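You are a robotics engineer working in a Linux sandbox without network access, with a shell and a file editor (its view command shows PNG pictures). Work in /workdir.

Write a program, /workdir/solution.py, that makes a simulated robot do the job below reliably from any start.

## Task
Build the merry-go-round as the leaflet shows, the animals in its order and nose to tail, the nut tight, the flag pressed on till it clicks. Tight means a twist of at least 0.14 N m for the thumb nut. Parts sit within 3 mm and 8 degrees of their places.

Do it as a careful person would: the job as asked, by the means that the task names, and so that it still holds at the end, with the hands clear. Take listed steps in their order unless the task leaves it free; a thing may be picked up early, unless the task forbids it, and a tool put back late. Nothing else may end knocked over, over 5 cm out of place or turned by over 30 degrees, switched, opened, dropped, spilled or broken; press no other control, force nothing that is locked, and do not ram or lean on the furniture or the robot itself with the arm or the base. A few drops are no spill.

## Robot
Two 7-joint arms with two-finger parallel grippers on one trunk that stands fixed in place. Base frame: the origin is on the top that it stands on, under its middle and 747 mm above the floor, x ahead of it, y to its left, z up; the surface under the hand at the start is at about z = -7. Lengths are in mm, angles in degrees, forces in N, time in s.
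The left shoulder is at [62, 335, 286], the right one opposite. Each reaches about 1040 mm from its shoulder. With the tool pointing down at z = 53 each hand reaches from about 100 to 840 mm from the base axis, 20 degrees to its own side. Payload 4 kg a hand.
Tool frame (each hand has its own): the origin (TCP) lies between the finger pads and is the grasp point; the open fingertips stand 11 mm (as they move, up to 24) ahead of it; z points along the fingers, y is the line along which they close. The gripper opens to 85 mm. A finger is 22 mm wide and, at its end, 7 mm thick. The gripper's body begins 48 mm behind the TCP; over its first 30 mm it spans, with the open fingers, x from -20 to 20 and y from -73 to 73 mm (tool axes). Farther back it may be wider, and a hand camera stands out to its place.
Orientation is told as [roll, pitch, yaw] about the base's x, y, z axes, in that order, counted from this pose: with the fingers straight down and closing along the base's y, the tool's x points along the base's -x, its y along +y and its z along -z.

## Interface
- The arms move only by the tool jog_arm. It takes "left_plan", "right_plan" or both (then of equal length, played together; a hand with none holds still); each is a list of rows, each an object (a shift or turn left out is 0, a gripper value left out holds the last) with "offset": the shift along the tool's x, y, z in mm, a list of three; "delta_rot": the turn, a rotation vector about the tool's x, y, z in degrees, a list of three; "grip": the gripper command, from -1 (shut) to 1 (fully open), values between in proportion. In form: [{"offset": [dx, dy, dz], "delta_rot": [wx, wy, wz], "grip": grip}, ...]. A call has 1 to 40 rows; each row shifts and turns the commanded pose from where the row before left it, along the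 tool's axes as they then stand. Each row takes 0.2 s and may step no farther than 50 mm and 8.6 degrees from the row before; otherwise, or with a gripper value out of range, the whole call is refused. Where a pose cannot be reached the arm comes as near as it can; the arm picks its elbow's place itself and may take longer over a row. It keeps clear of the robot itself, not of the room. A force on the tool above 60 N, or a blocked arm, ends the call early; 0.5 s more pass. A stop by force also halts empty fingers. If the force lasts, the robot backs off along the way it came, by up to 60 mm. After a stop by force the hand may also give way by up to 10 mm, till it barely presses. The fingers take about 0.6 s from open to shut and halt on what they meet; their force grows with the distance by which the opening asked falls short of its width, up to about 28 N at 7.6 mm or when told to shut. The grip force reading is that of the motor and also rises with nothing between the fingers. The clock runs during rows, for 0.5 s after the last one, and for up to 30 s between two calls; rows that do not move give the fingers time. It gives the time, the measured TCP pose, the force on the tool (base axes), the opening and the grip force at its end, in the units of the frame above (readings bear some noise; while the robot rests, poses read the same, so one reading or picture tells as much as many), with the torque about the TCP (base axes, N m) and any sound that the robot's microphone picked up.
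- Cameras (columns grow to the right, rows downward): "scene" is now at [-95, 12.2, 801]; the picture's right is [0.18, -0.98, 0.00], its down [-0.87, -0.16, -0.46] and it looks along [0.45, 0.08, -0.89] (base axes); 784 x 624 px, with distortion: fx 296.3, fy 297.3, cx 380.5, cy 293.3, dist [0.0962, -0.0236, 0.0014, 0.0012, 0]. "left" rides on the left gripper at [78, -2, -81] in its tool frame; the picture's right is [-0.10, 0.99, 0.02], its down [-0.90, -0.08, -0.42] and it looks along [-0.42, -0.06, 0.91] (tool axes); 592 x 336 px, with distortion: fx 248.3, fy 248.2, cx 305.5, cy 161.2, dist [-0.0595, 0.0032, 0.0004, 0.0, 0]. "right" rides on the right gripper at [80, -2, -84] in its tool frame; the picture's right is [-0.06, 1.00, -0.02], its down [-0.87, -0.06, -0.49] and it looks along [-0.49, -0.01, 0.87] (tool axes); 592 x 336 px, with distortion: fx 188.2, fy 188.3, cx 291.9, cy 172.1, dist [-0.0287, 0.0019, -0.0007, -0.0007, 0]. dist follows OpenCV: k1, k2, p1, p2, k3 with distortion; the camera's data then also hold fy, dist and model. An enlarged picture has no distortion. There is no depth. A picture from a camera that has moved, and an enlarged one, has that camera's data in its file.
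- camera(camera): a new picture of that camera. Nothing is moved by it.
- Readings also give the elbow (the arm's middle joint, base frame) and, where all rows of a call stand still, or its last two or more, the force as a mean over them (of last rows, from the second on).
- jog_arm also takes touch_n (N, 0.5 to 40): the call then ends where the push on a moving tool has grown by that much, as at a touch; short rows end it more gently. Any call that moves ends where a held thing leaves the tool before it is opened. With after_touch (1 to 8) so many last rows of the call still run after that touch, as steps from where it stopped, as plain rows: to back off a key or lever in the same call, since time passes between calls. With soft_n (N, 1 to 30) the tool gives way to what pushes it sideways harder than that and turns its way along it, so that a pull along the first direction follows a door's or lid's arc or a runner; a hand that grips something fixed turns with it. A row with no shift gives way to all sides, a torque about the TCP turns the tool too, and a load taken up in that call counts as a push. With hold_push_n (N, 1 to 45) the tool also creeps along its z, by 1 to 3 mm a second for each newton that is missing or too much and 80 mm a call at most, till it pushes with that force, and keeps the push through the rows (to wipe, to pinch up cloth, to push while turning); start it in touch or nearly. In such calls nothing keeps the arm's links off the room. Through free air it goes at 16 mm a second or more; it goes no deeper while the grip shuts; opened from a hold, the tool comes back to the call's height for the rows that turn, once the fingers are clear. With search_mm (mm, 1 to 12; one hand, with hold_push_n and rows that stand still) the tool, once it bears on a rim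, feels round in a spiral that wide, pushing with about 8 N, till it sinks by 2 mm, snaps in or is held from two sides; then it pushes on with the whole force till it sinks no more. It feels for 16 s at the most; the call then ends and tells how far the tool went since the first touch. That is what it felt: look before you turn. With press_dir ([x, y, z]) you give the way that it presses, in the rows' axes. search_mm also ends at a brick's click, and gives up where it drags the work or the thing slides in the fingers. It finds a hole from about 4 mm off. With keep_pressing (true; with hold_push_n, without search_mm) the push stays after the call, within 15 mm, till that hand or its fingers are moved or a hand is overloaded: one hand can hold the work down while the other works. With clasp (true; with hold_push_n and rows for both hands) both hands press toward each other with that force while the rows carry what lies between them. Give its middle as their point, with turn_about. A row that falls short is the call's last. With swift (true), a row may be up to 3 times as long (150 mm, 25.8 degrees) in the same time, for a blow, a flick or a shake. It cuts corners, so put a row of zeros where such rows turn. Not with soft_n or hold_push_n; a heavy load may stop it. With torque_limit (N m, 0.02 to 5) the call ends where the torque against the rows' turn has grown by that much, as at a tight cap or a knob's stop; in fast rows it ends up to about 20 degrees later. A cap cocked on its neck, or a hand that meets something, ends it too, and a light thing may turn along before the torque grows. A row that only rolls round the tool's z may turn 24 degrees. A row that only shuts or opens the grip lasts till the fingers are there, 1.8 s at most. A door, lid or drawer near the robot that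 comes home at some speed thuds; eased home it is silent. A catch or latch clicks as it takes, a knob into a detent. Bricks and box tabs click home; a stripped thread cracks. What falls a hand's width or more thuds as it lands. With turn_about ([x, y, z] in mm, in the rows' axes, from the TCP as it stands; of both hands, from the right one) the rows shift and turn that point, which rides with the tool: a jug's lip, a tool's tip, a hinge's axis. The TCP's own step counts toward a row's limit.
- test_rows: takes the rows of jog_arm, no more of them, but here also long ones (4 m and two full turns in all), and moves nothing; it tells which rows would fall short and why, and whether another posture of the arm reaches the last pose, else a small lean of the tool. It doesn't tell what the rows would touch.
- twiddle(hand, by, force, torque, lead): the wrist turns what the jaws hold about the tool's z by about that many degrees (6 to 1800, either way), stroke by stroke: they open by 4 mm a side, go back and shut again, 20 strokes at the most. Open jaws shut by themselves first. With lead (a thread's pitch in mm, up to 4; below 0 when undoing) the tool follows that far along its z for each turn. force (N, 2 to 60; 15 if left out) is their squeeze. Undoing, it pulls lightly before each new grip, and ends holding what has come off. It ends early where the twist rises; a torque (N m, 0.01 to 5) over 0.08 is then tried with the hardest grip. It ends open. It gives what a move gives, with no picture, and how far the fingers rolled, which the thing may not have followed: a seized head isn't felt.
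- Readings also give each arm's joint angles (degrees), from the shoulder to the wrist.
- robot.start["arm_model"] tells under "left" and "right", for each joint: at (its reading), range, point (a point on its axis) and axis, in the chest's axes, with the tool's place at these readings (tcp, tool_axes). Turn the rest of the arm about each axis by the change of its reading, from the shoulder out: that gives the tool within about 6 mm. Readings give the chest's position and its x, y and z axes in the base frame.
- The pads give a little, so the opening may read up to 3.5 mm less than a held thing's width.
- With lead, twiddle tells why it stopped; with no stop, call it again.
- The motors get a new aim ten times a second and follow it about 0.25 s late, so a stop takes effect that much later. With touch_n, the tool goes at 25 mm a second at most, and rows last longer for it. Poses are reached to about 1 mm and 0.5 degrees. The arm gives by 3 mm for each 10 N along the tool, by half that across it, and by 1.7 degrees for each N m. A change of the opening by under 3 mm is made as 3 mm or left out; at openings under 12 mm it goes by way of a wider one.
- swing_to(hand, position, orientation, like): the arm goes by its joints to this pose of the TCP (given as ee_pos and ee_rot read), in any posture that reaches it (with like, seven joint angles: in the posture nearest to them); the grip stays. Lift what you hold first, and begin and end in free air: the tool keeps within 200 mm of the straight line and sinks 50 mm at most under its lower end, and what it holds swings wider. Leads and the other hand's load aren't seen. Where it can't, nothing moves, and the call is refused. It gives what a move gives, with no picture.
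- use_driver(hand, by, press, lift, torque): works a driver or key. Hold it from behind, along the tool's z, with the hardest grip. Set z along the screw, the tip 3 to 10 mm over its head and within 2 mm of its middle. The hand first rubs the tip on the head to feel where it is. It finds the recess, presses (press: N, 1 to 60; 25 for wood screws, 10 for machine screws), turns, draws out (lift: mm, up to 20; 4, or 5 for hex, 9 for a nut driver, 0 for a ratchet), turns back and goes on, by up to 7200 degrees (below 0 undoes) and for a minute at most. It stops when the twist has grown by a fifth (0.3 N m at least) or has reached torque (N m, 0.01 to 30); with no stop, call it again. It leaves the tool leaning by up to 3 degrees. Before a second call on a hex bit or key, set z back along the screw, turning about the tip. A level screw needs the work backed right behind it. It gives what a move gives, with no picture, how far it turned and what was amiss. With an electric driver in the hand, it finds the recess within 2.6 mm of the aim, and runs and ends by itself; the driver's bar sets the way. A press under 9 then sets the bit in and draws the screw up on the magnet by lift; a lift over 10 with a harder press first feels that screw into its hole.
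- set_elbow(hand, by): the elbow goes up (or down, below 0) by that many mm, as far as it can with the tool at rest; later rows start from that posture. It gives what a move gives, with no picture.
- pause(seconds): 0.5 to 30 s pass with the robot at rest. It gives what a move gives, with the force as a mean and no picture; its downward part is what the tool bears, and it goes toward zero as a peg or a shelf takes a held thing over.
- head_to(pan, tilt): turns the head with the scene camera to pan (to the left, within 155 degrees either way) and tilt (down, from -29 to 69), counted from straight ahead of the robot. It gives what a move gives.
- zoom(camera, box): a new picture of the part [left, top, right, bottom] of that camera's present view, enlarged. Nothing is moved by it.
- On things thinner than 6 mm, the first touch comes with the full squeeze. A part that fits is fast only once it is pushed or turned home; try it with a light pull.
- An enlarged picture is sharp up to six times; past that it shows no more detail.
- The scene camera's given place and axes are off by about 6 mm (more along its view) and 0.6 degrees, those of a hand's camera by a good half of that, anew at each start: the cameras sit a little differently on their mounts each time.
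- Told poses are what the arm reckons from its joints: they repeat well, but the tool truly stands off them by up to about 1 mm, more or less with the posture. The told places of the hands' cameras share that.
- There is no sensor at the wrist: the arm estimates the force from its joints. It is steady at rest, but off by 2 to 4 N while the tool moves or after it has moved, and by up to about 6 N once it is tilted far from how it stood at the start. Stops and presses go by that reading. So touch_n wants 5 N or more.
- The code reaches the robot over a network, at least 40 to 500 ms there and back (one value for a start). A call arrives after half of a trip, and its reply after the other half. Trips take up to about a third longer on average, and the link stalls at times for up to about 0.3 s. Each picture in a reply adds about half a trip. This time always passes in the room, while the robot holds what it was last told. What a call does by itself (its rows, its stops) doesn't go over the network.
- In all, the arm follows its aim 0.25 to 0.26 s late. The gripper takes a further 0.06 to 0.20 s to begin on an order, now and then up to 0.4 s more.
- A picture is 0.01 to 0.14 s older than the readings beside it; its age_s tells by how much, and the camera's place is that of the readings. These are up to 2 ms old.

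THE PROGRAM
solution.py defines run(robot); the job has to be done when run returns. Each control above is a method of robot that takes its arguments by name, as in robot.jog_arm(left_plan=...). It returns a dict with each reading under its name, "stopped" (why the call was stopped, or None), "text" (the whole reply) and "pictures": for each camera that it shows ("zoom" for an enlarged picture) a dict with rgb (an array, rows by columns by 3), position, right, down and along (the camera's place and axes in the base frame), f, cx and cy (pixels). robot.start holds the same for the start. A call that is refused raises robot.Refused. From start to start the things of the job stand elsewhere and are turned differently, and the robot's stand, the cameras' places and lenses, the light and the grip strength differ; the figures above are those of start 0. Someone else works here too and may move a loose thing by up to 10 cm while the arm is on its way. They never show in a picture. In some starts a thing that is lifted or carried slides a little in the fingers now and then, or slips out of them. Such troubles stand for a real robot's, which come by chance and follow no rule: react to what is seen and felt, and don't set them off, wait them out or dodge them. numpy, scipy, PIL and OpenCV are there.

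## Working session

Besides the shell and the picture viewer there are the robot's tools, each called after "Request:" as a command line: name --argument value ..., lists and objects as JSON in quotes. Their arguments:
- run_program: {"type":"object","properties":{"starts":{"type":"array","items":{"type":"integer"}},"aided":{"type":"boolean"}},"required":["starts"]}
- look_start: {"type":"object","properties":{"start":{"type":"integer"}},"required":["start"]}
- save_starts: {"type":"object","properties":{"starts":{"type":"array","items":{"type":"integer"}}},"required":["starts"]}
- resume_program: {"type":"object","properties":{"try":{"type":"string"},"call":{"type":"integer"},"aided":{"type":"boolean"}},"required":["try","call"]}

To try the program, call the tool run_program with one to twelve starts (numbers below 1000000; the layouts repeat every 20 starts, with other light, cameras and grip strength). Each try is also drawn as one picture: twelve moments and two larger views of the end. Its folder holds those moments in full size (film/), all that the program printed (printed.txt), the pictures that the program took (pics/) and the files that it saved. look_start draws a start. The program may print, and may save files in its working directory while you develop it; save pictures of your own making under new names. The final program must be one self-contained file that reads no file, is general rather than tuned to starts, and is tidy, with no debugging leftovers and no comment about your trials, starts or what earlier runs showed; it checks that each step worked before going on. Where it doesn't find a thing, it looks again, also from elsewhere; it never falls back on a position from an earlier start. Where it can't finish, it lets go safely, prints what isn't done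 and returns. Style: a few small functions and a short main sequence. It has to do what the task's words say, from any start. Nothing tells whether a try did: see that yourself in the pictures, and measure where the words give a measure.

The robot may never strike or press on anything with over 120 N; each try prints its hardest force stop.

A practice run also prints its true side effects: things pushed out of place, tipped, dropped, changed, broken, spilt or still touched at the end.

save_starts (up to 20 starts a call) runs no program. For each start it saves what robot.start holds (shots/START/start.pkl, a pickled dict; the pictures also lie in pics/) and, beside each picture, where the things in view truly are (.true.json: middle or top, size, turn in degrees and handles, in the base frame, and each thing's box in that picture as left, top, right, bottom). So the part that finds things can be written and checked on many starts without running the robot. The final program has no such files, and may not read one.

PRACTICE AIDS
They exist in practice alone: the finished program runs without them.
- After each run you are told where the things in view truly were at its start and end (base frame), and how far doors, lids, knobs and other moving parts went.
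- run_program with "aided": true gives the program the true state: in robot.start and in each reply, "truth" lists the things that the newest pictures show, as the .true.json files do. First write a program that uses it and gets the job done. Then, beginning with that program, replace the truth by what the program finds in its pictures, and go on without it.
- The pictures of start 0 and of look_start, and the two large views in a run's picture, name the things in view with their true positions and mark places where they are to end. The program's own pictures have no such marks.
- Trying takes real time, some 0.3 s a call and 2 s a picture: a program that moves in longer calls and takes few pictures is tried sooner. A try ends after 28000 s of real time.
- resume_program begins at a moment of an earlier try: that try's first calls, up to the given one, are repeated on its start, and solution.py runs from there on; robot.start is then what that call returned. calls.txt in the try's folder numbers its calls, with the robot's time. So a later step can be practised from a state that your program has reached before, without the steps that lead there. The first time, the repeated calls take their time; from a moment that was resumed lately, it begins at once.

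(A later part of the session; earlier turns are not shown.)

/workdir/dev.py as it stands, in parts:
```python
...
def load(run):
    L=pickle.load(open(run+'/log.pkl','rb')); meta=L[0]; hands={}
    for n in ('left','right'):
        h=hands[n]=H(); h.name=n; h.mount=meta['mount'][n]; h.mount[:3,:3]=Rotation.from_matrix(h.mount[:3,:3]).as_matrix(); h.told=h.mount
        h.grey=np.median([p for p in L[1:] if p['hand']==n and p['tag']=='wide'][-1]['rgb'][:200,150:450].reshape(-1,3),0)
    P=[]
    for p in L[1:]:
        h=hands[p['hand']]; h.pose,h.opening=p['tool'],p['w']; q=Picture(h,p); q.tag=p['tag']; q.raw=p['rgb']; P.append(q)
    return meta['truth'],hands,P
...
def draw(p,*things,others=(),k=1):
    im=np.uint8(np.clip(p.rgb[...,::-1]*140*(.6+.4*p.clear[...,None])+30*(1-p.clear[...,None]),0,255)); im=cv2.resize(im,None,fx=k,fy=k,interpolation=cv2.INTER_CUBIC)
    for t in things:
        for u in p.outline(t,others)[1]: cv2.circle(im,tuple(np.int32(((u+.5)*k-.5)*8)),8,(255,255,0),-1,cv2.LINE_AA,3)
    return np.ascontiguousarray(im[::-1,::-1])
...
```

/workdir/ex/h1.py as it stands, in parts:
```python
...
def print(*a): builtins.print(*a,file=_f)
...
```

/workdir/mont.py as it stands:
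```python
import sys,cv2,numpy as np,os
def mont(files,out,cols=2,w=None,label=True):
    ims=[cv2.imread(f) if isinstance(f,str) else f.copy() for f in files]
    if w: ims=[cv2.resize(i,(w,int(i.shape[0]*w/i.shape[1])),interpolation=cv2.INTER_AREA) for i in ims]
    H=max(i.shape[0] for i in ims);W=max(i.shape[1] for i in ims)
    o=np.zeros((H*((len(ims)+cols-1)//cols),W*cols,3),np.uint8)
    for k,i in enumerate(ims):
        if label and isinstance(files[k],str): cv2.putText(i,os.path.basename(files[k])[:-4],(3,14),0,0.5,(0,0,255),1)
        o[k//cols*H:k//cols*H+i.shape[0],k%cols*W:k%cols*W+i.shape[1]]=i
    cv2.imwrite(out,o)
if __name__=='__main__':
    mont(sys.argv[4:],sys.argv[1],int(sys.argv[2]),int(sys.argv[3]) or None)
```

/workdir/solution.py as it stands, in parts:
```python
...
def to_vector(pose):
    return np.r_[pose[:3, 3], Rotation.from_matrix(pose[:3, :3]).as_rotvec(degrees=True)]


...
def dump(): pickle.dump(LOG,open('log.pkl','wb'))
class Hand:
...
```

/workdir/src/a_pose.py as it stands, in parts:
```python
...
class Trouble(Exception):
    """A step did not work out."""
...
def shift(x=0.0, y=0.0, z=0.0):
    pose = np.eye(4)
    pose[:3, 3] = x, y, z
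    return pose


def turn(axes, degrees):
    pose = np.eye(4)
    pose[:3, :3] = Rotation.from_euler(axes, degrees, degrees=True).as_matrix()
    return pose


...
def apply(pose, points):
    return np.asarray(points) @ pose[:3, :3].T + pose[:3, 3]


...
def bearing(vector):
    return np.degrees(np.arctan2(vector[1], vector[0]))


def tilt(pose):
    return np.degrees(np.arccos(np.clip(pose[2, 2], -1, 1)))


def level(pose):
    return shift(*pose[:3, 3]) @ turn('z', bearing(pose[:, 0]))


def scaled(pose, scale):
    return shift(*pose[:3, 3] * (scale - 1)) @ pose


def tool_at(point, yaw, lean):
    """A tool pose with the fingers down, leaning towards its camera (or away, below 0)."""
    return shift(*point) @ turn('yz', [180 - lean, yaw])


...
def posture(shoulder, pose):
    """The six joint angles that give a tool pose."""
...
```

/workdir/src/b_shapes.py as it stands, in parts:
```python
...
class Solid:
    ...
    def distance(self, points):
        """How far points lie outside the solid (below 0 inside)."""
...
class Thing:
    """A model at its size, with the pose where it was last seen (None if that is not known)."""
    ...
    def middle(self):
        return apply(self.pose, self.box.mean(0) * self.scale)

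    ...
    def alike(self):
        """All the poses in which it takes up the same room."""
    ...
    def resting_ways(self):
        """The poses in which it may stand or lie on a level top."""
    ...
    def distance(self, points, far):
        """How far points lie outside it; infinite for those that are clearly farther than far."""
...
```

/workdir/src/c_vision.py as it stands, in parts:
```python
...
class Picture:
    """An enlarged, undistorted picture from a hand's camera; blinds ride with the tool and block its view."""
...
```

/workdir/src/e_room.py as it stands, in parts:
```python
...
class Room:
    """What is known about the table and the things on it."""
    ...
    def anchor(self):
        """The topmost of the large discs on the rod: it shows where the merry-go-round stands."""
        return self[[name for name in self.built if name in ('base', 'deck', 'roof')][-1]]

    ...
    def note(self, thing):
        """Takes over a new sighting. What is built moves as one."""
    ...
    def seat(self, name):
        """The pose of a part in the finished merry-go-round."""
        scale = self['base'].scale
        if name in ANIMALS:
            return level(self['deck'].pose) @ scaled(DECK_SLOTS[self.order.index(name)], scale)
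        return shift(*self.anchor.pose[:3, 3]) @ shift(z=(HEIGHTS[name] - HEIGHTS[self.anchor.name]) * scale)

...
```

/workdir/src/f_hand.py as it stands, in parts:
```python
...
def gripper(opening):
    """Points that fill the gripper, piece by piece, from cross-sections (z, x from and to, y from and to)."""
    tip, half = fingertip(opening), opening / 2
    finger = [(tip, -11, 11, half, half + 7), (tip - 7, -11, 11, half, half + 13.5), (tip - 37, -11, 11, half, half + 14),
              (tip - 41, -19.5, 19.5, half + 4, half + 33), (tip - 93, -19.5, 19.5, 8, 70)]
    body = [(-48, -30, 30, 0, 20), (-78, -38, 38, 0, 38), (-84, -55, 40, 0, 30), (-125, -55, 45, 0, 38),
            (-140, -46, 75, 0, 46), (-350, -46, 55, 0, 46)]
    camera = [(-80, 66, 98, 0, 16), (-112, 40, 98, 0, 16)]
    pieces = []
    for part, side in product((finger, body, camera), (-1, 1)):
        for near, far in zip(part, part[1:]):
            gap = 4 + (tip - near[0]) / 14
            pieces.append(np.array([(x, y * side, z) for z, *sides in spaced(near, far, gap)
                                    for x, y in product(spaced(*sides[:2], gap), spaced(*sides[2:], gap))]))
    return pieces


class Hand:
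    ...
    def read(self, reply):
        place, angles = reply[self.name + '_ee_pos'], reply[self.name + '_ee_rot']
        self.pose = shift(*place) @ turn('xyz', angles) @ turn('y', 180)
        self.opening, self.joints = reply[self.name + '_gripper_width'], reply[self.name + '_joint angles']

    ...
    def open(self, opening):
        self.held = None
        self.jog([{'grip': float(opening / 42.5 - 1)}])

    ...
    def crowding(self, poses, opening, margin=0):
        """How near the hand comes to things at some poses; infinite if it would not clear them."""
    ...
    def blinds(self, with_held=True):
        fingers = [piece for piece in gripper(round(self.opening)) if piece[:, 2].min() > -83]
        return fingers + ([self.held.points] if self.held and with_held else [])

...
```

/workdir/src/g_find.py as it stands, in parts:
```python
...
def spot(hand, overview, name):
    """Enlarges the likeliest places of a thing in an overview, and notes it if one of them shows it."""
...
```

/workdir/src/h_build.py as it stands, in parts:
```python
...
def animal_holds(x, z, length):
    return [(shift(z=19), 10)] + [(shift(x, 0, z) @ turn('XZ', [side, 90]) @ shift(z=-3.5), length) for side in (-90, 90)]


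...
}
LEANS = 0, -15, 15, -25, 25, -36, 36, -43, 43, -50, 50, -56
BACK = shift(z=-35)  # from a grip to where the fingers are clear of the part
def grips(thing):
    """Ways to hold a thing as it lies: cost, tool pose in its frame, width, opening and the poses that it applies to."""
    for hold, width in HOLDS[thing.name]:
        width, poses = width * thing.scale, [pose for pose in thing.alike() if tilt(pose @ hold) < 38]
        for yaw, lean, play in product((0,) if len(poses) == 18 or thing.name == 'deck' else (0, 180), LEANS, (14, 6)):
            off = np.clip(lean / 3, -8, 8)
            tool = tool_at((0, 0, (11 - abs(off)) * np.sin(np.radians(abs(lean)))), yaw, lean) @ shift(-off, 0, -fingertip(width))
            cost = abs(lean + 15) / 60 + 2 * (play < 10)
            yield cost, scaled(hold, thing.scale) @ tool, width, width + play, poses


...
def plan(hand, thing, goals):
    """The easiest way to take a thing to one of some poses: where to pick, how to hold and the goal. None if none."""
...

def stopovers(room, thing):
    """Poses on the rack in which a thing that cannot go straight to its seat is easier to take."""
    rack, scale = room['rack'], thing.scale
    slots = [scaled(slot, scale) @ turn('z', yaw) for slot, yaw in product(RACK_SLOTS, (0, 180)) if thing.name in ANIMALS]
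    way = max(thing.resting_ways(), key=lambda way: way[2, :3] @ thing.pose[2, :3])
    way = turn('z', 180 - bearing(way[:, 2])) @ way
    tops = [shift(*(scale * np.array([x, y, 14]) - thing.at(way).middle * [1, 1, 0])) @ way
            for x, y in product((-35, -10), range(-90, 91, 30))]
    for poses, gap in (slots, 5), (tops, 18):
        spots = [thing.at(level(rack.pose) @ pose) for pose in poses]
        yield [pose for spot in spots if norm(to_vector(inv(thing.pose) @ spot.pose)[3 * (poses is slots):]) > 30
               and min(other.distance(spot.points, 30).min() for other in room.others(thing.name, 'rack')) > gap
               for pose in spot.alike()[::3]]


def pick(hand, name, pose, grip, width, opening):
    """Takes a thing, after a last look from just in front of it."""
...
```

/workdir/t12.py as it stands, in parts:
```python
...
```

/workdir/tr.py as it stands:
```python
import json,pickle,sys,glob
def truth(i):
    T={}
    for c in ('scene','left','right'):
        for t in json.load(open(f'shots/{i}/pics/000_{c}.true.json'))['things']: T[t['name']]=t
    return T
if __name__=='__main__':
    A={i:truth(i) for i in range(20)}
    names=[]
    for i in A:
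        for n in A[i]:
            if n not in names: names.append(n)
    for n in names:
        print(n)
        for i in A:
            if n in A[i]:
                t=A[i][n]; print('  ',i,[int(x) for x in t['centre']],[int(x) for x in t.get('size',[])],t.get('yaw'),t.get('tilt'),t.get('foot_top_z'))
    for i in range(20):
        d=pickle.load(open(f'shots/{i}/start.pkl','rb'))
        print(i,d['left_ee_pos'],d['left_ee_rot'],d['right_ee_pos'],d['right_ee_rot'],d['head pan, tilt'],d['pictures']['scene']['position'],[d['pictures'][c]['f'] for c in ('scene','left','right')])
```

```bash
    score, seen = max((fit(held, [picture], (1.5, 0.1, 1.5, 0.2, 4, 0.2), reach, axes=hand.pose) for reach in (1, 3)),
                      key=itemgetter(0))
    hand.held = seen.at(inv(hand.pose) @ seen.pose)


def check_holder(hand, name, hover):
    """Looks past the held thing at what it is to go onto, from as near to a pose above that as may be."""
    room, planned = hand.room, hand.room[name].pose
    for _ in range(3):
        above = shift(*(room[name].pose - planned)[:2, 3]) @ hover
        aside = [(0, 0, 0)] + list(product((50, 110, 190), range(0, 360, 45), (10, 70)))
        go_to_see(hand, room[name], [((r + z) / 130, shift(*apply(turn('z', yaw), [r, 0, z])) @ above) for r, yaw, z in aside])
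        if glance(hand, room[name].at(level(room[name].pose)), (3, 3, 0.1, 0, 0, 2)):
            return
        search(hand, name)
    raise Trouble(f'the {name} cannot be made out')


def lower(hand, height):
    """Lowers the held thing, feeling for the hole where it catches; tells whether the tool came to rest at a height."""
    for _ in range(3):
        touched = hand.feel(shift(z=height - 4 - hand.pose[2, 3]) @ hand.pose, 2.5)
        if hand.pose[2, 3] < height + 3:
            return touched
        hand.jog([{}] * 3, hold_push_n=8, search_mm=4, press_dir=(-hand.pose[2, :3]).tolist())
    return False


def place(hand, holder, goal, rise, opening):
    """Sets the held thing down at a pose on a holder, straight from a height above it, and lets go."""
    room, name = hand.room, hand.held.name
    hover, goal = shift(z=rise) @ goal @ inv(hand.held.pose), inv(level(room[holder].pose)) @ goal
    for _ in range(3):
        check_holder(hand, holder, hover)
        for _ in range(2):
            hand.travel(shift(z=rise) @ level(room[holder].pose) @ goal @ inv(hand.held.pose), 0.2)
            check_hold(hand)
        hover = hand.pose
        if lower(hand, hover[2, 3] - rise):
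            room.note(hand.held.at(hand.pose @ hand.held.pose))
            hand.open(opening)
            return hand.move(hand.pose @ BACK, within=2)
        hand.move(shift(z=hover[2, 3] - hand.pose[2, 3]) @ hand.pose, within=2)
    raise Trouble(f'the {name} does not go home')


def carry(hand, name):
    """Takes a part to its seat or, where no grip serves at both ends, to a stopover."""
    room, thing, seat = hand.room, hand.room[name], hand.room.seat(name)
    if name == 'deck':  # this way round, the wrist can turn to each of its slots
        seat = seat @ turn('z', bearing(seat[:3, 3] - [60, -330, 0]) + 45)
    seat = seat @ shift(z={'nut': 8, 'flag': 2}.get(name, 0))
    rise = 18 if name in ANIMALS else room.table + ROD_TIP * thing.scale + 12 - seat[2, 3]
    targets = [(room.anchor.name, thing.at(seat).alike(), rise)] + [('rack', poses, 18) for poses in stopovers(room, thing)]
    for holder, goals, rise in targets:
        way = plan(hand, thing, goals)
        if way:
            pose, grip, width, opening, goal = way
            pick(hand, name, pose, grip, width, opening)
            return place(hand, holder, goal @ grip @ hand.held.pose, rise, opening)
    raise Trouble(f'the {name} cannot be taken as it lies')


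def is_seated(hand, name, above=0):
    """Looks whether a part sits where it belongs, or at most so much higher."""
    room = hand.room
    locate(hand, name)
    if norm(room[name].middle - room.anchor.middle) < 200:
        glance(hand, room.anchor, (3, 3, 0.1, 0, 0, 2))
    errors = [to_vector(inv(room.seat(name)) @ pose) for pose in room[name].alike()]
    return any(norm(e[:2]) < 2.5 and -3 < e[2] < above + 2.5 and norm(e[3:6 if name in ANIMALS else 5]) < 7 for e in errors)
E
cat > src/m_main.py <<'E'


# ---------------------------------------------------------------- the job

def prepare(left, right):
    """Parks the hands, calibrates their cameras, reads the leaflet and finds the parts."""
    for hand in left, right:
        hand.move(shift(z=370 - hand.pose[2, 3]) @ hand.pose, 40, 2)
    for hand in left, right:
        hand.swing(hand.parking)
        hand.picture()
    search(right, 'leaflet')
    search(right, 'base')
    calibrate(right, 0.05)
    right.room.order = read_leaflet(right)
    calibrate(left, 0.0005)
    left.travel(left.parking)
    search(right, 'deck', 'roof', 'rack', 'column', *ANIMALS, 'collar', 'nut', 'flag')


def run(robot):
    room = Room()
    left, right = Hand(robot, room, 'left'), Hand(robot, room, 'right')
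    left.partner, right.partner = right, left
    prepare(left, right)
    for name in ['collar', 'deck', *room.order, 'column', 'roof', 'nut']:
        hand = left if room[name].middle[1] > room.anchor.middle[1] + 80 else right
        for _ in range(4):
            try:
                if is_seated(hand, name, 10 * (name == 'nut')):
                    room.built.append(name)
                    break
                carry(hand, name)
            except Trouble as trouble:
                print(trouble)
                if hand.held:
                    return
        else:
            return
E
cat > t12.py <<'E'
# offline planner test with true poses
from dev import *
from tr import truth
class Rob:
    Refused=KeyError
    def __init__(s,i): s.start=pickle.load(open(f'shots/{i}/start.pkl','rb'))
    def camera(s,camera): return s.start
def world(i):
    T={k.split()[-1]:v for k,v in truth(i).items()}; room=Room(); rob=Rob(i)
    s=T['rack']['size'][0]/280; b=T['base']; room.measure(Thing('base',s,shift(*b['centre'][:2],b['foot_top_z'][0])))
    for n in SHAPES:
        if n in T and n!='base':
            t=T[n]; R=turn('z',t['yaw']+90*(n in('rack','leaflet')))
            if n=='flag': R=turn('ZYZ',[t['yaw']-91,t['tilt'],76])
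            P=shift(*(t['centre']-apply(R,room[n].box.mean(0)*room[n].scale)))@R
            if n=='leaflet': P=shift(*t['centre'])@R@shift(-95,0,-132.5)
            if n in RINGS: P[2,3]=room.ground(P[:3,3],n) if t['foot_top_z'][0]<room.table+3 else room.table+14*s
            if n=='rack': P[2,3]=room.table
            room.note(room[n].at(P))
    L,R=Hand(rob,room,'left'),Hand(rob,room,'right'); L.partner,R.partner=R,L; L.grey=R.grey=128
    for h in L,R: h.pose=h.parking
    return room,L,R
def yl(P):
    y=bearing(P[:,1])-90; return int((y+180)%360-180),int(round(np.degrees(np.arcsin(-P[2,0]))))
if __name__=='__main__':
  for i in map(int,sys.argv[1:]):
    room,L,R=world(i); room.order=['horse','elephant','parrot','fish']; o=[]; t0=time.time()
    def pick(h,n,pose,grip,w,op):
        h.opening=op; ok=any(h.crowding(w_,op,9.5)<np.inf for w_ in h.ways(pose@BACK)); o.append(f"{n[:4]} {yl(pose)}{'t' if op-w<10 else ''}{'' if ok else ' NOWAY'}"); h.pose=pose; h.opening=w
        h.held=room[n].at(inv(pose)@room[n].pose if n=='flag' else inv(grip)); room.known.discard(n)
    def place(h,holder,goal,rise,op):
        P=goal@inv(h.held.pose); ok=any(h.crowding(w_,h.opening,9.5)<np.inf for w_ in h.ways(shift(z=rise)@P))
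        o[-1]+=f">{yl(P)}{' RACK' if holder=='rack' else ''}{'' if ok else ' NOWAY'}"; room.note(h.held.at(goal)); h.held=None; h.pose=P@BACK; return holder!='rack'
    for n in ['collar','deck',*room.order,'column','roof','nut','flag']:
        if n not in room.known: continue
        for k in range(3):
            try:
                if carry(L if n in('deck','roof') else R,n): break
            except Trouble as e: o.append('!!'+str(e)); room.note(room[n].at(room.seat(n))); break
        if n=='nut': room.note(room[n].at(room.seat(n)))
        room.built.append(n)
    print(i,' | '.join(o).replace(', ',','),int(time.time()-t0),flush=True)
E
export OMP_NUM_THREADS=1; (python t12.py 0 1 2 3 > /tmp/a.txt 2>&1 &  python t12.py 4 5 6 7 > /tmp/b.txt 2>&1; wait); cat /tmp/a.txt /tmp/b.txt
```

```text
Traceback (most recent call last):
  File "/workdir/t12.py", line 38, in <module>
    if carry(L if n in('deck','roof') else R,n): break
       ~~~~~^^^^^^^^^^^^^^^^^^^^^^^^^^^^^^^^^^^
  File "/workdir/src/h_build.py", line 157, in carry
    pick(hand, name, pose, grip, width, opening)
    ~~~~^^^^^^^^^^^^^^^^^^^^^^^^^^^^^^^^^^^^^^^^
  File "/workdir/src/h_build.py", line 80, in pick
    hand.open(opening)
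    ~~~~~~~~~^^^^^^^^^
  File "/workdir/src/f_hand.py", line 68, in open
    self.jog([{'grip': float(opening / 42.5 - 1)}])
    ~~~~~~~~^^^^^^^^^^^^^^^^^^^^^^^^^^^^^^^^^^^^^^^
  File "/workdir/src/f_hand.py", line 64, in jog
    return self.call(self.robot.jog_arm, **{self.name + '_plan': rows}, **options)
                     ^^^^^^^^^^^^^^^^^^
AttributeError: 'Rob' object has no attribute 'jog_arm'
Traceback (most recent call last):
  File "/workdir/t12.py", line 38, in <module>
    if carry(L if n in('deck','roof') else R,n): break
       ~~~~~^^^^^^^^^^^^^^^^^^^^^^^^^^^^^^^^^^^
  File "/workdir/src/h_build.py", line 157, in carry
    pick(hand, name, pose, grip, width, opening)
    ~~~~^^^^^^^^^^^^^^^^^^^^^^^^^^^^^^^^^^^^^^^^
  File "/workdir/src/h_build.py", line 80, in pick
    hand.open(opening)
    ~~~~~~~~~^^^^^^^^^
  File "/workdir/src/f_hand.py", line 68, in open
    self.jog([{'grip': float(opening / 42.5 - 1)}])
    ~~~~~~~~^^^^^^^^^^^^^^^^^^^^^^^^^^^^^^^^^^^^^^^
  File "/workdir/src/f_hand.py", line 64, in jog
    return self.call(self.robot.jog_arm, **{self.name + '_plan': rows}, **options)
                     ^^^^^^^^^^^^^^^^^^
AttributeError: 'Rob' object has no attribute 'jog_arm'
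```

```bash
cd /workdir && sed -i "s/^    for n in \['collar','deck'/    import dev; dev.pick,dev.place=pick,place\n&/" t12.py
export OMP_NUM_THREADS=1; (python t12.py 0 1 2 3 > /tmp/a.txt 2>&1 &  python t12.py 4 5 6 7 > /tmp/b.txt 2>&1; wait); cat /tmp/a.txt /tmp/b.txt
```

```text
0 coll (160,36)>(140,36) | deck (133,36)>(174,36) | hors (-166,15)>(-142,15) RACK | hors (37,0)>(-166,0) RACK | hors (-166,0)>(37,0) RACK | elep (14,0)>(-166,0) RACK | elep (-166,0)>(14,0) RACK | elep (14,0)>(-166,0) RACK | parr (14,0)>(-166,0) RACK | parr (-166,0)>(14,0) RACK | parr (14,0)>(-166,0) RACK | fish (-166,0)>(14,0) RACK | fish (14,0)>(-166,0) RACK | fish (-166,0)>(14,0) RACK | colu (-160,36)>(160,36) | roof (-180,36)>(-160,36) | nut (-160,15)>(-160,15) | flag (-24,-6)>(120,90) 20
1 coll (100,36)>(140,36) | deck (-179,43)>(-164,43) | hors (12,0)>(-168,0) RACK | hors (-168,43)>(-164,43) | elep (-168,0)>(12,0) RACK | elep (12,0)>(-168,0) RACK | elep (-168,0)>(12,0) RACK | parr (-163,0)>(12,0) RACK | parr (12,0)>(-168,0) RACK | parr (-168,0)>(12,0) RACK | fish (-168,0)>(36,0) RACK | fish (-144,43)>(105,43) | colu (-180,36)>(160,36) | roof (160,15)>(160,15) | nut (-20,-15)>(-20,-15) | flag (146,42)>(-40,-54) 15
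2 coll (-120,36)>(-180,36) | deck (49,-36)>(14,-36) | hors (178,43)>(-93,43) | elep (-180,0)>(-2,0) RACK | elep (178,43)>(176,43) | parr (-2,0)>(178,0) RACK | parr (178,0)>(-2,0) RACK | parr (-2,0)>(178,0) RACK | fish (178,0)>(-2,0) RACK | fish (-2,0)>(178,0) RACK | fish (178,43)>(176,43) | colu (-180,36)>(-180,36) | roof (-180,25)>(-160,25) | nut (140,43)>(140,43) | !!the flag cannot be taken as it lies 21
3 coll (-160,43)>(140,43) | deck (177,36)>(-177,36) | hors (172,0)>(-8,0) RACK | hors (-8,0)>(172,0) RACK | hors (-8,0)>(172,0) RACK | elep (-8,15)>(172,15) RACK | elep (172,15)>(-8,15) RACK | elep (-8,15)>(172,15) RACK | parr (-10,0)>(172,0) RACK | parr (-8,0)>(172,0) RACK | parr (172,0)>(-8,0) RACK | fish (172,25)>(-164,25) RACK | fish (-164,25)>(-164,25) RACK | fish (-164,25)>(-164,25) RACK | colu (-180,36)>(160,36) | roof (160,25)>(-180,25) | nut (-20,-15)>(-20,-15) | !!the flag cannot be taken as it lies 19
4 coll (140,36)>(160,36) | deck (157,36)>(-168,36) | hors (-173,36)>(101,36) | elep (-173,0)>(31,0) RACK | elep (-149,36)>(-168,36) | parr (7,0)>(-173,0) RACK | parr (-173,0)>(7,0) RACK | parr (7,0)>(-173,0) RACK | fish (-173,0)>(7,0) RACK | fish (7,-36)>(11,-36) | colu (-40,-36)>(-40,-36) | roof (-180,25)>(-160,25) | nut (-40,-25)>(-20,-25) | flag (3,-6)>(120,90) 17
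5 coll (-140,43)>(140,43) | deck (125,43)>(-163,43) | hors (-13,0)>(167,0) RACK | hors (167,43)>(-163,43) | elep (171,0)>(-13,0) RACK | elep (-13,36)t>(106,36) | parr (168,0)>(-13,0) RACK | parr (-13,36)t>(-163,36) | fish (167,43)>(106,43) | colu (-40,-36)>(-40,-36) | roof (160,15)>(160,15) | nut (-20,-15)>(-20,-15) | flag (113,-20)>(120,75) 15
6 coll (-180,43)>(160,43) | deck (175,43)>(-151,43) | hors (-176,0)>(4,0) RACK | hors (4,0)>(-176,0) RACK | hors (-176,0)>(4,0) RACK | elep (-176,43)>(118,43) | parr (4,15)>(-176,15) RACK | parr (-176,15)>(4,15) RACK | parr (4,15)>(-176,15) RACK | fish (-173,15)>(4,15) RACK | fish (4,15)>(-176,15) RACK | fish (-176,15)>(4,15) RACK | colu (-20,-36)>(-20,-36) | roof (160,36)>(-180,36) | nut (-59,-15)>(-40,-15) | flag (-167,41)>(-20,-54) 15
7 coll (120,36)>(160,36) | deck (38,-36)>(40,-36) | hors (-6,0)>(174,0) RACK | hors (174,0)>(-6,0) RACK | hors (-6,0)>(174,0) RACK | elep (-6,0)>(174,0) RACK | elep (174,0)>(-6,0) RACK | elep (174,0)>(-6,0) RACK | parr (174,43)>(-85,43) | fish (174,0)>(-6,0) RACK | fish (174,43)>(-175,43) | colu (-180,36)>(160,36) | roof (-180,25)>(-160,25) | nut (40,-15)>(100,-15) | !!the flag cannot be taken as it lies 17
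```

```bash
cd /workdir && python - <<'E'
s=open('src/f_hand.py').read()
s=s.replace("(tip - 41, -19.5, 19.5, half + 4, half + 33), (tip - 93, -19.5, 19.5, 8, 70)]","(tip - 44, -19.5, 19.5, half + 4, 35 + opening * 0.4), (tip - 93, -19.5, 19.5, 8, 65 + opening / 11)]")
open('src/f_hand.py','w').write(s)
s=open('src/h_build.py').read()
s=s.replace("""    return [(shift(z=19), 10)] + [(shift(x, 0, z) @ turn('XZ', [side, 90]) @ shift(z=-3.5), length) for side in (-90, 90)]
""","""    \"\"\"By the flanks, or by nose and tail if it lies on its side.\"\"\"
    return ([(shift(along, 0, 19), 10) for along in (-10, 10)]
            + [(shift(x, 0, z) @ turn('XZ', [side, 90]) @ shift(z=-3.5), length) for side in (-90, 90)])
""")
s=s.replace("LEANS = 0, -15, 15, -25, 25, -36, 36, -43, 43, -50, 50, -56","LEANS = 0, -12, 12, -22, 22, -29, 29, -36, 36, -43, 43, -50, 50, -56")
s=s.replace("""            cost = abs(lean + 15) / 60 + 2 * (play < 10)
            yield cost, scaled(hold, thing.scale) @ tool, width, width + play, poses""","""            grip = scaled(hold, thing.scale) @ tool
            lever = norm(apply(grip, [0, 0, 15])[:2]) if tilt(hold) < 45 else 0
            yield abs(lean + 15) / 60 + 1.5 * (play < 10) + (lever / 20) ** 2, grip, width, width + play, poses""")
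a=s.index('def stopovers'); b=s.index('def pick(')
s=s[:a]+'''def stopover(hand, thing, seats):
    """A plan that puts a thing on the rack, in a slot if it can, so that another grip takes it on from there."""
    room, scale = hand.room, thing.scale

    def free(poses, gap):
        spots = [thing.at(level(room['rack'].pose) @ pose) for pose in poses]
        others = room.others(thing.name, 'rack')
        return [spot.alike()[0] for spot in spots if all(other.distance(spot.points, 30).min() > gap for other in others)]

    way = thing.at(max(thing.resting_ways(), key=lambda way: way[2, :3] @ thing.pose[2, :3]))
    tops = free([scaled(shift(x, y, 14), scale) @ turn('z', yaw) @ shift(*-way.middle[:2]) @ way.pose
                 for x, y, yaw in product((-5, -35), range(90, -91, -45), range(0, 360, 30))], 18)
    slots = free([scaled(slot, scale) @ turn('z', yaw) for slot, yaw in product(RACK_SLOTS, (0, 180))
                  if thing.name in ANIMALS], 5)
    for stop, onward in [(slot, seats) for slot in slots] + [(top, seats + slots) for top in tops]:
        first = plan(hand, thing, [stop])
        if first and plan(hand, thing.at(stop), onward):
            return first
    raise Trouble(f'the {thing.name} cannot be taken as it lies')


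'''+s[b:]
a=s.index("    targets = [(room.anchor.name"); b=s.index('def is_seated')
s=s[:a]+'''    holder, way = room.anchor.name, plan(hand, thing, thing.at(seat).alike())
    if way is None:
        holder, way, rise = 'rack', stopover(hand, thing, thing.at(seat).alike()), 18
    pose, grip, width, opening, goal = way
    pick(hand, name, pose, grip, width, opening)
    return place(hand, holder, goal @ grip @ hand.held.pose, rise, opening)


'''+s[b:]
open('src/h_build.py','w').write(s)
E
export OMP_NUM_THREADS=1; (python t12.py 0 1 2 3 4 5 6 7 8 9 > /tmp/a.txt 2>&1 &  python t12.py 10 11 12 13 14 15 16 17 18 19 > /tmp/b.txt 2>&1; wait); cat /tmp/a.txt /tmp/b.txt
```

```text
Still running in the background as job /tmp/bash_jobs.1000/bf43a73c7168 (pid 3900).
```

```bash
cat /tmp/a.txt /tmp/b.txt; kill -- -3900
```

```text
0 coll (160,36)>(140,36) | deck (133,36)>(174,36) | hors (-166,0)>(38,0) RACK | hors (-142,36)>(-167,36) | elep (-166,0)>(14,0) RACK | elep (-166,29)>(102,29) | parr (14,0)>(-166,0) RACK | parr (-166,29)>(-167,29) | fish (-166,29)>(-77,29) | colu (-180,29)>(160,29) | roof (-180,36)>(-160,36) | nut (-160,12)>(-160,12) | flag (-24,-6)>(120,90) 29
1 coll (100,36)>(140,36) | deck (-179,43)>(-164,43) | hors (12,0)>(-168,0) RACK | hors (-168,29)>(-164,29) | elep (12,0)>(-144,0) RACK | elep (-144,12)>(-144,12) RACK | elep (-144,12)>(-144,12) RACK | parr (-163,12)>(-168,12) RACK | parr (-168,29)>(-164,29) | fish (-168,0)>(12,0) RACK | fish (-168,29)>(105,29) | colu (-160,29)>(-180,29) | roof (160,22)>(160,22) | nut (-20,-12)>(-20,-12) | flag (146,42)>(-40,-54) 34
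2 coll (-120,36)>(-180,36) | deck (49,-36)>(14,-36) | hors (178,29)>(-93,29) | elep (-180,0)>(-2,0) RACK | elep (178,29)>(176,29) | parr (-2,0)>(178,0) RACK | parr (178,29)>(-93,29) | fish (178,12)>(178,12) RACK | fish (178,29)>(176,29) | colu (-160,29)>(-180,29) | roof (-180,29)>(-160,29) | nut (140,43)>(140,43) | flag (176,-2)>(-68,-22) RACK | flag (-158,35)>(-40,-61) 34
3 coll (-160,43)>(140,43) | deck (177,36)>(-177,36) | hors (-8,-29)>(-69,-29) | elep (-8,-29)>(20,-29) | parr (170,0)>(-8,0) RACK | parr (-8,-29)>(-69,-29) | fish (172,12)>(-8,12) RACK | fish (-8,-29)>(20,-29) | colu (-160,29)>(-180,29) | roof (160,22)>(-180,22) | nut (-180,12)>(-180,12) | !!the flag cannot be taken as it lies 146
4 coll (140,36)>(160,36) | deck (157,36)>(-168,36) | hors (-173,29)>(101,29) | elep (-173,12)>(-59,12) RACK | elep (121,29)>(-168,29) | parr (7,-22)>(-78,-22) | fish (-173,22)>(11,22) | colu (-40,-36)>(-40,-36) | roof (-180,22)>(-160,22) | nut (-40,-22)>(-20,-22) | flag (3,-6)>(120,90) 22
5 coll (-140,43)>(140,43) | deck (125,43)>(-163,43) | hors (-13,0)>(167,0) RACK | hors (-13,-29)>(16,-29) | elep (-9,-29)>(-73,-29) | parr (-12,-29)>(16,-29) | fish (167,29)>(106,29) | colu (-40,-36)>(-40,-36) | roof (160,12)>(160,12) | nut (-20,-12)>(-20,-12) | flag (113,-17)>(120,78) 14
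6 coll (-180,43)>(160,43) | deck (175,43)>(-151,43) | hors (4,0)>(-152,0) RACK | hors (-152,22)>(-152,22) RACK | hors (-152,22)>(-152,22) RACK | elep (-176,36)>(118,36) | parr (4,-29)>(28,-29) | fish (7,12)>(-176,12) RACK | fish (-176,29)>(118,29) | colu (-20,-36)>(-20,-36) | roof (160,36)>(-180,36) | nut (-40,-22)>(-20,-22) | flag (-167,27)>(-40,-68) 22
7 coll (120,36)>(160,36) | deck (38,-36)>(40,-36) | hors (174,29)>(94,29) | elep (-6,-29)>(4,-29) | parr (174,29)>(-85,29) | fish (174,0)>(-6,0) RACK | fish (174,29)>(-175,29) | colu (-160,29)>(-180,29) | roof (-180,29)>(-160,29) | nut (-100,-12)>(-20,-12) | !!the flag cannot be taken as it lies 142
8 coll (-140,36)>(-180,36) | deck (147,36)>(173,36) | hors (-168,0)t>(96,0) RACK | hors (-84,-29)>(11,-29) | elep (-168,0)>(12,0) RACK | elep (-168,29)>(-78,29) | parr (12,-22)t>(11,-22) | fish (-168,29)>(101,29) | colu (160,36)>(160,36) | roof (-180,22)>(-160,22) | nut (-180,22)>(160,22) | flag (136,38)>(96,37) RACK | flag (96,-6)>(120,90) 34
9 coll (140,36)>(140,36) | deck (154,43)>(-141,43) | hors (-9,-29)>(-69,-29) | elep (-9,-29)>(20,-29) | parr (-9,-29) NOWAY>(-69,-29) | fish (171,0)>(-9,0) RACK | fish (171,29)>(-159,29) | colu (-40,-36)>(-40,-36) | roof (-180,22)>(-180,22) | nut (-160,36)>(160,36) | flag (-168,35)>(-40,-61) 18
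10 coll (-180,36)>(160,36) | deck (-165,36)>(-167,36) | hors (-172,0)>(-88,0) RACK | hors (-88,29)>(-167,29) | elep (10,0)>(-148,0) RACK | elep (-148,29)>(-77,29) | parr (-175,29)>(-167,29) | fish (-172,0)>(8,0) RACK | fish (-172,29)>(-77,29) | colu (-180,36)>(160,36) | roof (-180,29)>(-160,29) | nut (-180,22)>(160,22) | flag (120,-4)>(-80,-78) 24
11 coll (-80,36)>(-140,36) | deck (-138,36)>(-174,36) | hors (178,29)>(-96,29) RACK | hors (84,29)>(-174,29) | elep (-180,29)>(-84,29) | parr (-180,36)>(-174,36) | fish (177,29)>(95,29) | colu (-160,29)>(-180,29) | roof (-180,29)>(-160,29) | nut (-180,36)>(160,36) | flag (137,36)>(114,36) RACK | flag (-156,35)>(-40,-61) 27
12 coll (-120,-22)>(0,-22) RACK | coll (-180,36)>(160,36) | deck (127,36)>(142,36) | hors (-175,29)>(-163,29) | elep (1,29)>(106,29) | parr (175,22)>(16,22) | fish (1,-29) NOWAY>(-73,-29) | colu (-40,-36)>(-40,-36) | roof (40,-22)>(20,-22) | nut (-80,-12)>(-20,-12) | flag (170,-13)>(140,61) 219
13 coll (-59,36)>(160,36) | deck (152,36)>(-166,36) | hors (8,0)>(-148,0) RACK | hors (-148,29)>(103,29) | elep (-172,29)>(-166,29) | parr (9,0)>(-172,0) RACK | parr (-172,29)>(103,29) | fish (-172,29)>(-166,29) | colu (-40,-29)>(-40,-29) | roof (160,12)>(160,12) | nut (-59,-12)>(-20,-12) | flag (-66,-6)>(-118,-6) RACK | flag (62,-18)>(120,78) 35
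14 deck (-170,36)>(164,36) | hors (2,0)>(-178,0) RACK | hors (-178,29)>(110,29) | elep (-178,29)>(-159,29) | parr (2,12)>(-178,12) RACK | parr (-178,29)>(110,29) | fish (4,0)>(-178,0) RACK | fish (-178,29)>(-159,29) | colu (-180,29)>(160,29) | roof (160,22)>(160,22) | flag (106,-18)>(120,78) 15
15 coll (-180,36)>(160,36) | deck (118,36)>(-171,36) | hors (-175,12)>(89,12) RACK | hors (-91,36)>(-171,36) | elep (-175,29)>(-81,29) | parr (-175,12)>(-151,12) RACK | parr (-151,22)>(-151,22) RACK | parr (-151,22)>(-151,22) RACK | fish (-175,12)>(-151,12) RACK | fish (-151,29)>(-81,29) | colu (-160,29)>(-180,29) | roof (20,-12)>(0,-12) | nut (-160,29)>(-180,29) | flag (20,-6)>(-80,-78) 31
16 coll (-100,36)>(160,36) | deck (-138,36)>(-131,36) | hors (-176,12)>(-152,12) RACK | hors (-152,12)>(-152,12) RACK | hors (-152,12)>(-152,12) RACK | elep (4,0)>(-176,0) RACK | elep (4,-29)>(-77,-29) | parr (4,0)>(-176,0) RACK | parr (-176,29)>(-167,29) | fish (-176,29)>(102,29) | colu (-40,-36)>(-40,-36) | roof (-180,12)>(-180,12) | nut (-180,22)>(160,22) | flag (57,-32)>(118,-12) RACK | flag (-152,28)>(-60,-68) 42
```

```bash
cd /workdir && cat > t13.py <<'E'
from t12 import *
for i in (0,2,6,16):
    room,L,R=world(i); s=room['base'].scale
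    for n in 'collar','deck': room.note(room[n].at(room.seat(n))); room.built.append(n)
    az=bearing(room['base'].pose[:3,3]-R.shoulder); print(i,round(s,2),int(az))
    for lean in (-36,-29,-22,22,29,36):
        o=''
        for d in range(-180,180,6):  # direction in which the wrist leans, from the azimuth
            G=room['deck'].pose@turn('z',az+d-90)@scaled(DECK_SLOTS[0],s)
            off=np.clip(lean/3,-8,8); P=G@shift(10,0,19)@tool_at((0,0,1),0 if lean<0 else 180,lean)@shift(-off,0,-24)
            q=np.array([posture(R.shoulder,p) for p in (P@BACK,P,shift(z=120)@P)]); sp=np.minimum(q-R.limits[0],R.limits[1]-q).min(0)
            o+= 'ppbtfr'[sp.argmin()] if sp.min()<0 else 'PPBTFR'[abs(np.diff(q,axis=0)).max(0).argmax()] if abs(np.diff(q,axis=0)).max()>120 else '.' if R.crowding([P,P@BACK],24)<np.inf else ',' if R.crowding([P,P@BACK],16)<np.inf else 'x'
        print(f'{lean:4d}',o)
E
python t13.py
```

```text
0 0.96 57
 -36 ppppppppppppprrbtbbbbrrb.................rrrrrrxxxxxxxxxxppp
 -29 ppppppppppppp.brtrbbbb...................rrrrrr......xxx...p
 -22 xxxppppppppxxffftfffxxxxxxxxxxxxxxxxxxxxxxrrrrrxxxxxxxxxxxxx
  22 xxxppppppppxxffftfffxxxxxxxxxxxxxxxxxxxxxxxxxxxxxxxxxxxxxxxx
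  29 ppppppppppppp.bbtbbbbb..............................xxxxx..p
  36 pppppppppppppbbbtbbbbbbb.......................xxxxxxxxxxppp
2 0.96 41
 -36 rrrr............pppppppppppbbbbbbbbbbbbbbrrr.........rrrrrrr
 -29 rrr..............xppppppbbbbbbbbbbbbbbbbbbbbb.........rrrrrr
 -22 rrrxxxxxxxxxxxxxxxxxxxbbbbbbbbbbbbbbbbbbbbbbbbxxxxxxxxxrrrrr
  22 xxxxxxxxxxxxxxxxxxxxxxbbbbbbbbbbbbbbbbbbbbbbbbxxxxxxxxxxxxxx
  29 .................xppppppbbbbbbbbbbbbbbbbbbbbb...............
  36 ................pppppppppppbbbbbbbbbbbbbbbbb................
6 0.96 73
 -36 .........xxxrrrrffffpppppppppppppppppppppppppptrrr..........
 -29 ..........xxrrrrrxxxpppppppppppppppppppppppppptffx..........
 -22 xxxxxxxxxxxxrrrrrxxxxppppppppppppppppppppppppfffffxxxxxxxxxx
  22 xxxxxxxxxxxxxxxxxxxxxppppppppppppppppppppppppfffffxxxxxxxxxx
  29 .........xxxxxxxxxxxpppppppppppppppppppppppppptffx..........
  36 ........xxxxffffffffpppppppppppppppppppppppppptfbb..........
16 0.97 57
 -36 ............rrrrffffxxxxxxxxpppppppppppppppprrtrrrb.........
 -29 ............rrrrrxxxxxxxxxxxxxxpppppppppppx.fftf............
 -22 xxxxxxxxxxxxrrrrrxxxxxxxxxxxxxxxxxxxxxxxxxxfffffffxxxxxxxxxx
  22 xxxxxxxxxxxxxxxxxxxxxxxxxxxxxxxxxxxxxxxxxxxfffffffxxxxxxxxxx
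  29 ...............xxxxxxxxxxxxxxxxpppppppppppx.fftf............
  36 .............fffffffxxxxxxxxppppppppppppppppfftfbbb.........
```

```bash
cd /workdir && ls runs/017_start0/ runs/017_start0/pics | head -20; df -h . | tail -1; du -sh runs
cat > ex/log.py <<'E'

# ======== development logging
import pickle,builtins,sys,time,traceback
np.set_printoptions(precision=1,suppress=True,linewidth=200)
_f=open('log.txt','w',buffering=1); _S={'t':0,'depth':0,'T':{},'n':0}; _P=[]
def _log(*a): builtins.print(f"{_S['t']:.0f}"+' '*_S['depth'],*a,file=_f)
def print(*a): _log('PRINT',*a); builtins.print(*a)
def _yl(P): return int((bearing(P[:,1])+90)%360-180),int(round(np.degrees(np.arctan2(-P[2,0],-P[2,2]))))
def _err(t):
    T=_S['T'].get(t.name); s=f"{t.middle} y{bearing(t.pose[:,0]):.0f} t{tilt(t.pose):.1f}"
    return s+(f" err{t.middle-T['centre']} y{T['yaw']:.0f} t{T['tilt']}" if T else '')
class _Rob:
    def __init__(s,r): s.r=r; s.start=r.start; s.Refused=r.Refused
    def __getattr__(s,n):
        def f(**k):
            _S['n']+=1
            try: r=getattr(s.r,n)(**k)
            except s.Refused as e: _log('REFUSED',n,e); raise
            _S['t']=r.get('time_s',_S['t'])
            if n in('zoom','camera'): _S['T']={t['name'].split()[-1]:t for t in r.get('truth',[])}; return r
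            h=k.get('hand') or ('left' if 'left_plan' in k else 'right')
            x=[l for l in r['text'].split('\n') if not l.startswith(('left','right','chest','head','time_s','truth'))]
            x=' '.join(x).replace('the force on the tool changed by as much as was asked','TOUCH').replace("; the commanded pose now lies on the row's line, as far along as the tool got",'')
            if r['stopped'] or n!='jog_arm' or len(k)>1 or 'heard' in x or 'reach' in x: _log(f"#{_S['n']}",n,[a for a in k if a not in('hand','left_plan','right_plan')],np.array(r[h+'_ee_pos']),'F',np.array(r[h+'_contact_force']),'w',r[h+'_gripper_width'],x[:260])
            return r
        return f
def _wrap(name,after=None,owner=None):
    f=getattr(owner,name) if owner else globals()[name]
    def g(*a,**k):
        _S['depth']+=1
        try: r=f(*a,**k)
        except Trouble as e: _S['depth']-=1; _log(name,'TROUBLE',e); raise
        _S['depth']-=1
        if after: _log(name,after(r,*a,**k))
        return r
    setattr(owner,name,g) if owner else globals().__setitem__(name,g)
_pic=Hand.picture
def _picture(h,*a,**k):
    p=_pic(h,*a,**k); p.k=len(_P); st=[f.name for f in traceback.extract_stack() if f.name not in('g','_picture','portrait','<genexpr>')]
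    _P.append(dict(k=p.k,t=_S['t'],hand=h.name,tool=h.pose,mount=h.mount,grey=h.grey,opening=h.opening,f=p.focal,c=p.centre,stack=st[-3:],fits=[],table=h.room.table,built=list(h.room.built),
        held=h.held and (h.held.name,h.held.scale,h.held.pose),known=set(h.room.known),things={n:(t.scale,t.pose) for n,t in h.room.things.items()},truth=_S['T'])); return p
Hand.picture=_picture
_fit=fit
def fit(thing,pictures,*a,**k):
    r=_fit(thing,pictures,*a,**k)
    for p in pictures: _P[p.k]['fits'].append((r[0],r[1].name,r[1].scale,r[1].pose,len(pictures)))
    return r
_best=lambda n=1:f"p{len(_P)-1} {max([f[0] for f in _P[-1]['fits'] if f[4]>=n],default=0):.2f}"
_wrap('spot',lambda r,h,o,n:f"{h.name[0]} {n} {_best()} "+(_err(h.room[n]) if n in h.room.known else 'NO'))
_wrap('look',lambda r,h,n,e:f"{n} {_yl(h.pose)} {_best()}")
_wrap('locate',lambda r,h,n:f"{n} {_best(2)} {_err(h.room[n])}")
_wrap('glance',lambda r,h,t,*s:f"{t.name} {r} {_best()} d{h.room[t.name].middle-t.middle} y{bearing(h.room[t.name].pose[:,0]):.1f}")
_wrap('calibrate',lambda r,h,s:f"{h.name} s={h.room['base'].scale:.3f} table {h.room.table:.1f} {_err(h.room['base'])}")
_wrap('read_leaflet',lambda r,h:r)
_wrap('pick',lambda r,h,n,*a:f"{n} {_yl(h.pose)} w{h.opening} {h.held.middle}")
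_wrap('check_hold',lambda r,h:f"{_best()} {h.held.middle} {_err(h.held.at(h.pose@h.held.pose))}")
_wrap('lower',lambda r,h,z,*a:f"{r} {h.pose[2,3]-z:.1f} {_yl(h.pose)}")
_wrap('place',lambda r,h,holder,*a:holder)
_wrap('is_seated',lambda r,h,n,*a:f"{n} {r} {min((to_vector(inv(h.room.seat(n))@p) for p in h.room[n].alike()),key=norm)}")
_wrap('travel',None,Hand)
_run=run
def run(robot):
    t0=time.process_time()
    try: _run(_Rob(robot))
    except Exception: _log(traceback.format_exc()); builtins.print('CRASH',traceback.format_exc()[-300:])
    finally: _log('END cpu',int(time.process_time()-t0),'pics',len(_P),'calls',_S['n']); pickle.dump(_P,open('log.pkl','wb'))
E
cat > mk.sh <<'E'
cd /workdir; cat src/*.py "$@" > solution.py; python -m py_compile solution.py && wc -l solution.py
E
cat > lg.sh <<'E'
cat $(ls -d runs/${1:+$(printf %03d $1)}*${2:+_start$2} | tail -1)/log.txt | sed "s/\([^ ]\)  */\1 /g; s/\[ /[/g; s/ \]/]/g; s/jog_arm //; s/'//g"
E
cat > sh.py <<'E'
from dev import *
class Run:
    def __init__(s,a,b):
        s.dir=sorted(glob.glob(f'/workdir/runs/{int(a):03d}_start{b}'))[-1]; s.P=pickle.load(open(s.dir+'/log.pkl','rb'))
        s.files=sorted(glob.glob(s.dir+'/pics/*zoom*.png'),key=lambda f:int(f.split('/')[-1].split('_')[0]))
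    def get(s,k):
        d=s.P[k]; h=Hand.__new__(Hand); h.name,h.pose,h.mount,h.grey,h.opening=d['hand'],d['tool'],d['mount'],d['grey'],d['opening']
        h.held=d['held'] and Thing(*d['held']); room=h.room=Room(); room.table,room.known,room.built,room.growths=d['table'],set(d['known']),list(d['built']),(1,)
        for n,(sc,pose) in d['things'].items(): room[n].scale,room[n].pose=sc,pose
        p=Picture(h,dict(rgb=cv2.imread(s.files[k])[...,::-1],f=d['f'],cx=d['c'][0],cy=d['c'][1]),h.pose,h.blinds('check_hold' not in d['stack'])); p.d=d
        p.best=max(d['fits'],key=lambda f:f[0]+f[4],default=None); p.thing=p.best and Thing(*p.best[1:4]); return p
if __name__=='__main__':
    ims=[]; cols=int(sys.argv[1])
    for a in sys.argv[2:]:
        if ':' in a: r=Run(*a.split(':')); continue
        p=r.get(int(a)); im=draw(p,*([p.thing] if p.best else []),others=p.hand.room.others(p.best[1]) if p.best else [])
        cv2.putText(im,f"{a} {p.d['stack'][-1]} {p.best[1]} {p.best[0]:.2f}" if p.best else a,(3,20),0,.7,(0,0,255),2); ims.append(im)
    mont(ims,'v/a.png',cols,min(592,1260//cols))
E
python - <<'E'
s=open('src/h_build.py').read()
s=s.replace("for along in (-10, 10)]","for along in (-16, 16)]")
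open('src/h_build.py','w').write(s)
E
bash mk.sh ex/log.py
```

```text
runs/017_start0/:
calls.txt
film
film.png
log.pkl
log.txt
pics
printed.txt
solution.py

runs/017_start0/pics:
000_left.json
000_left.png
000_right.json
000_right.png
000_scene.json
000_scene.png
001_left.json
001_left.png
002_right.json
/dev/vda        252G  2.4G   79G   3% /
768M	runs
1151 solution.py
```

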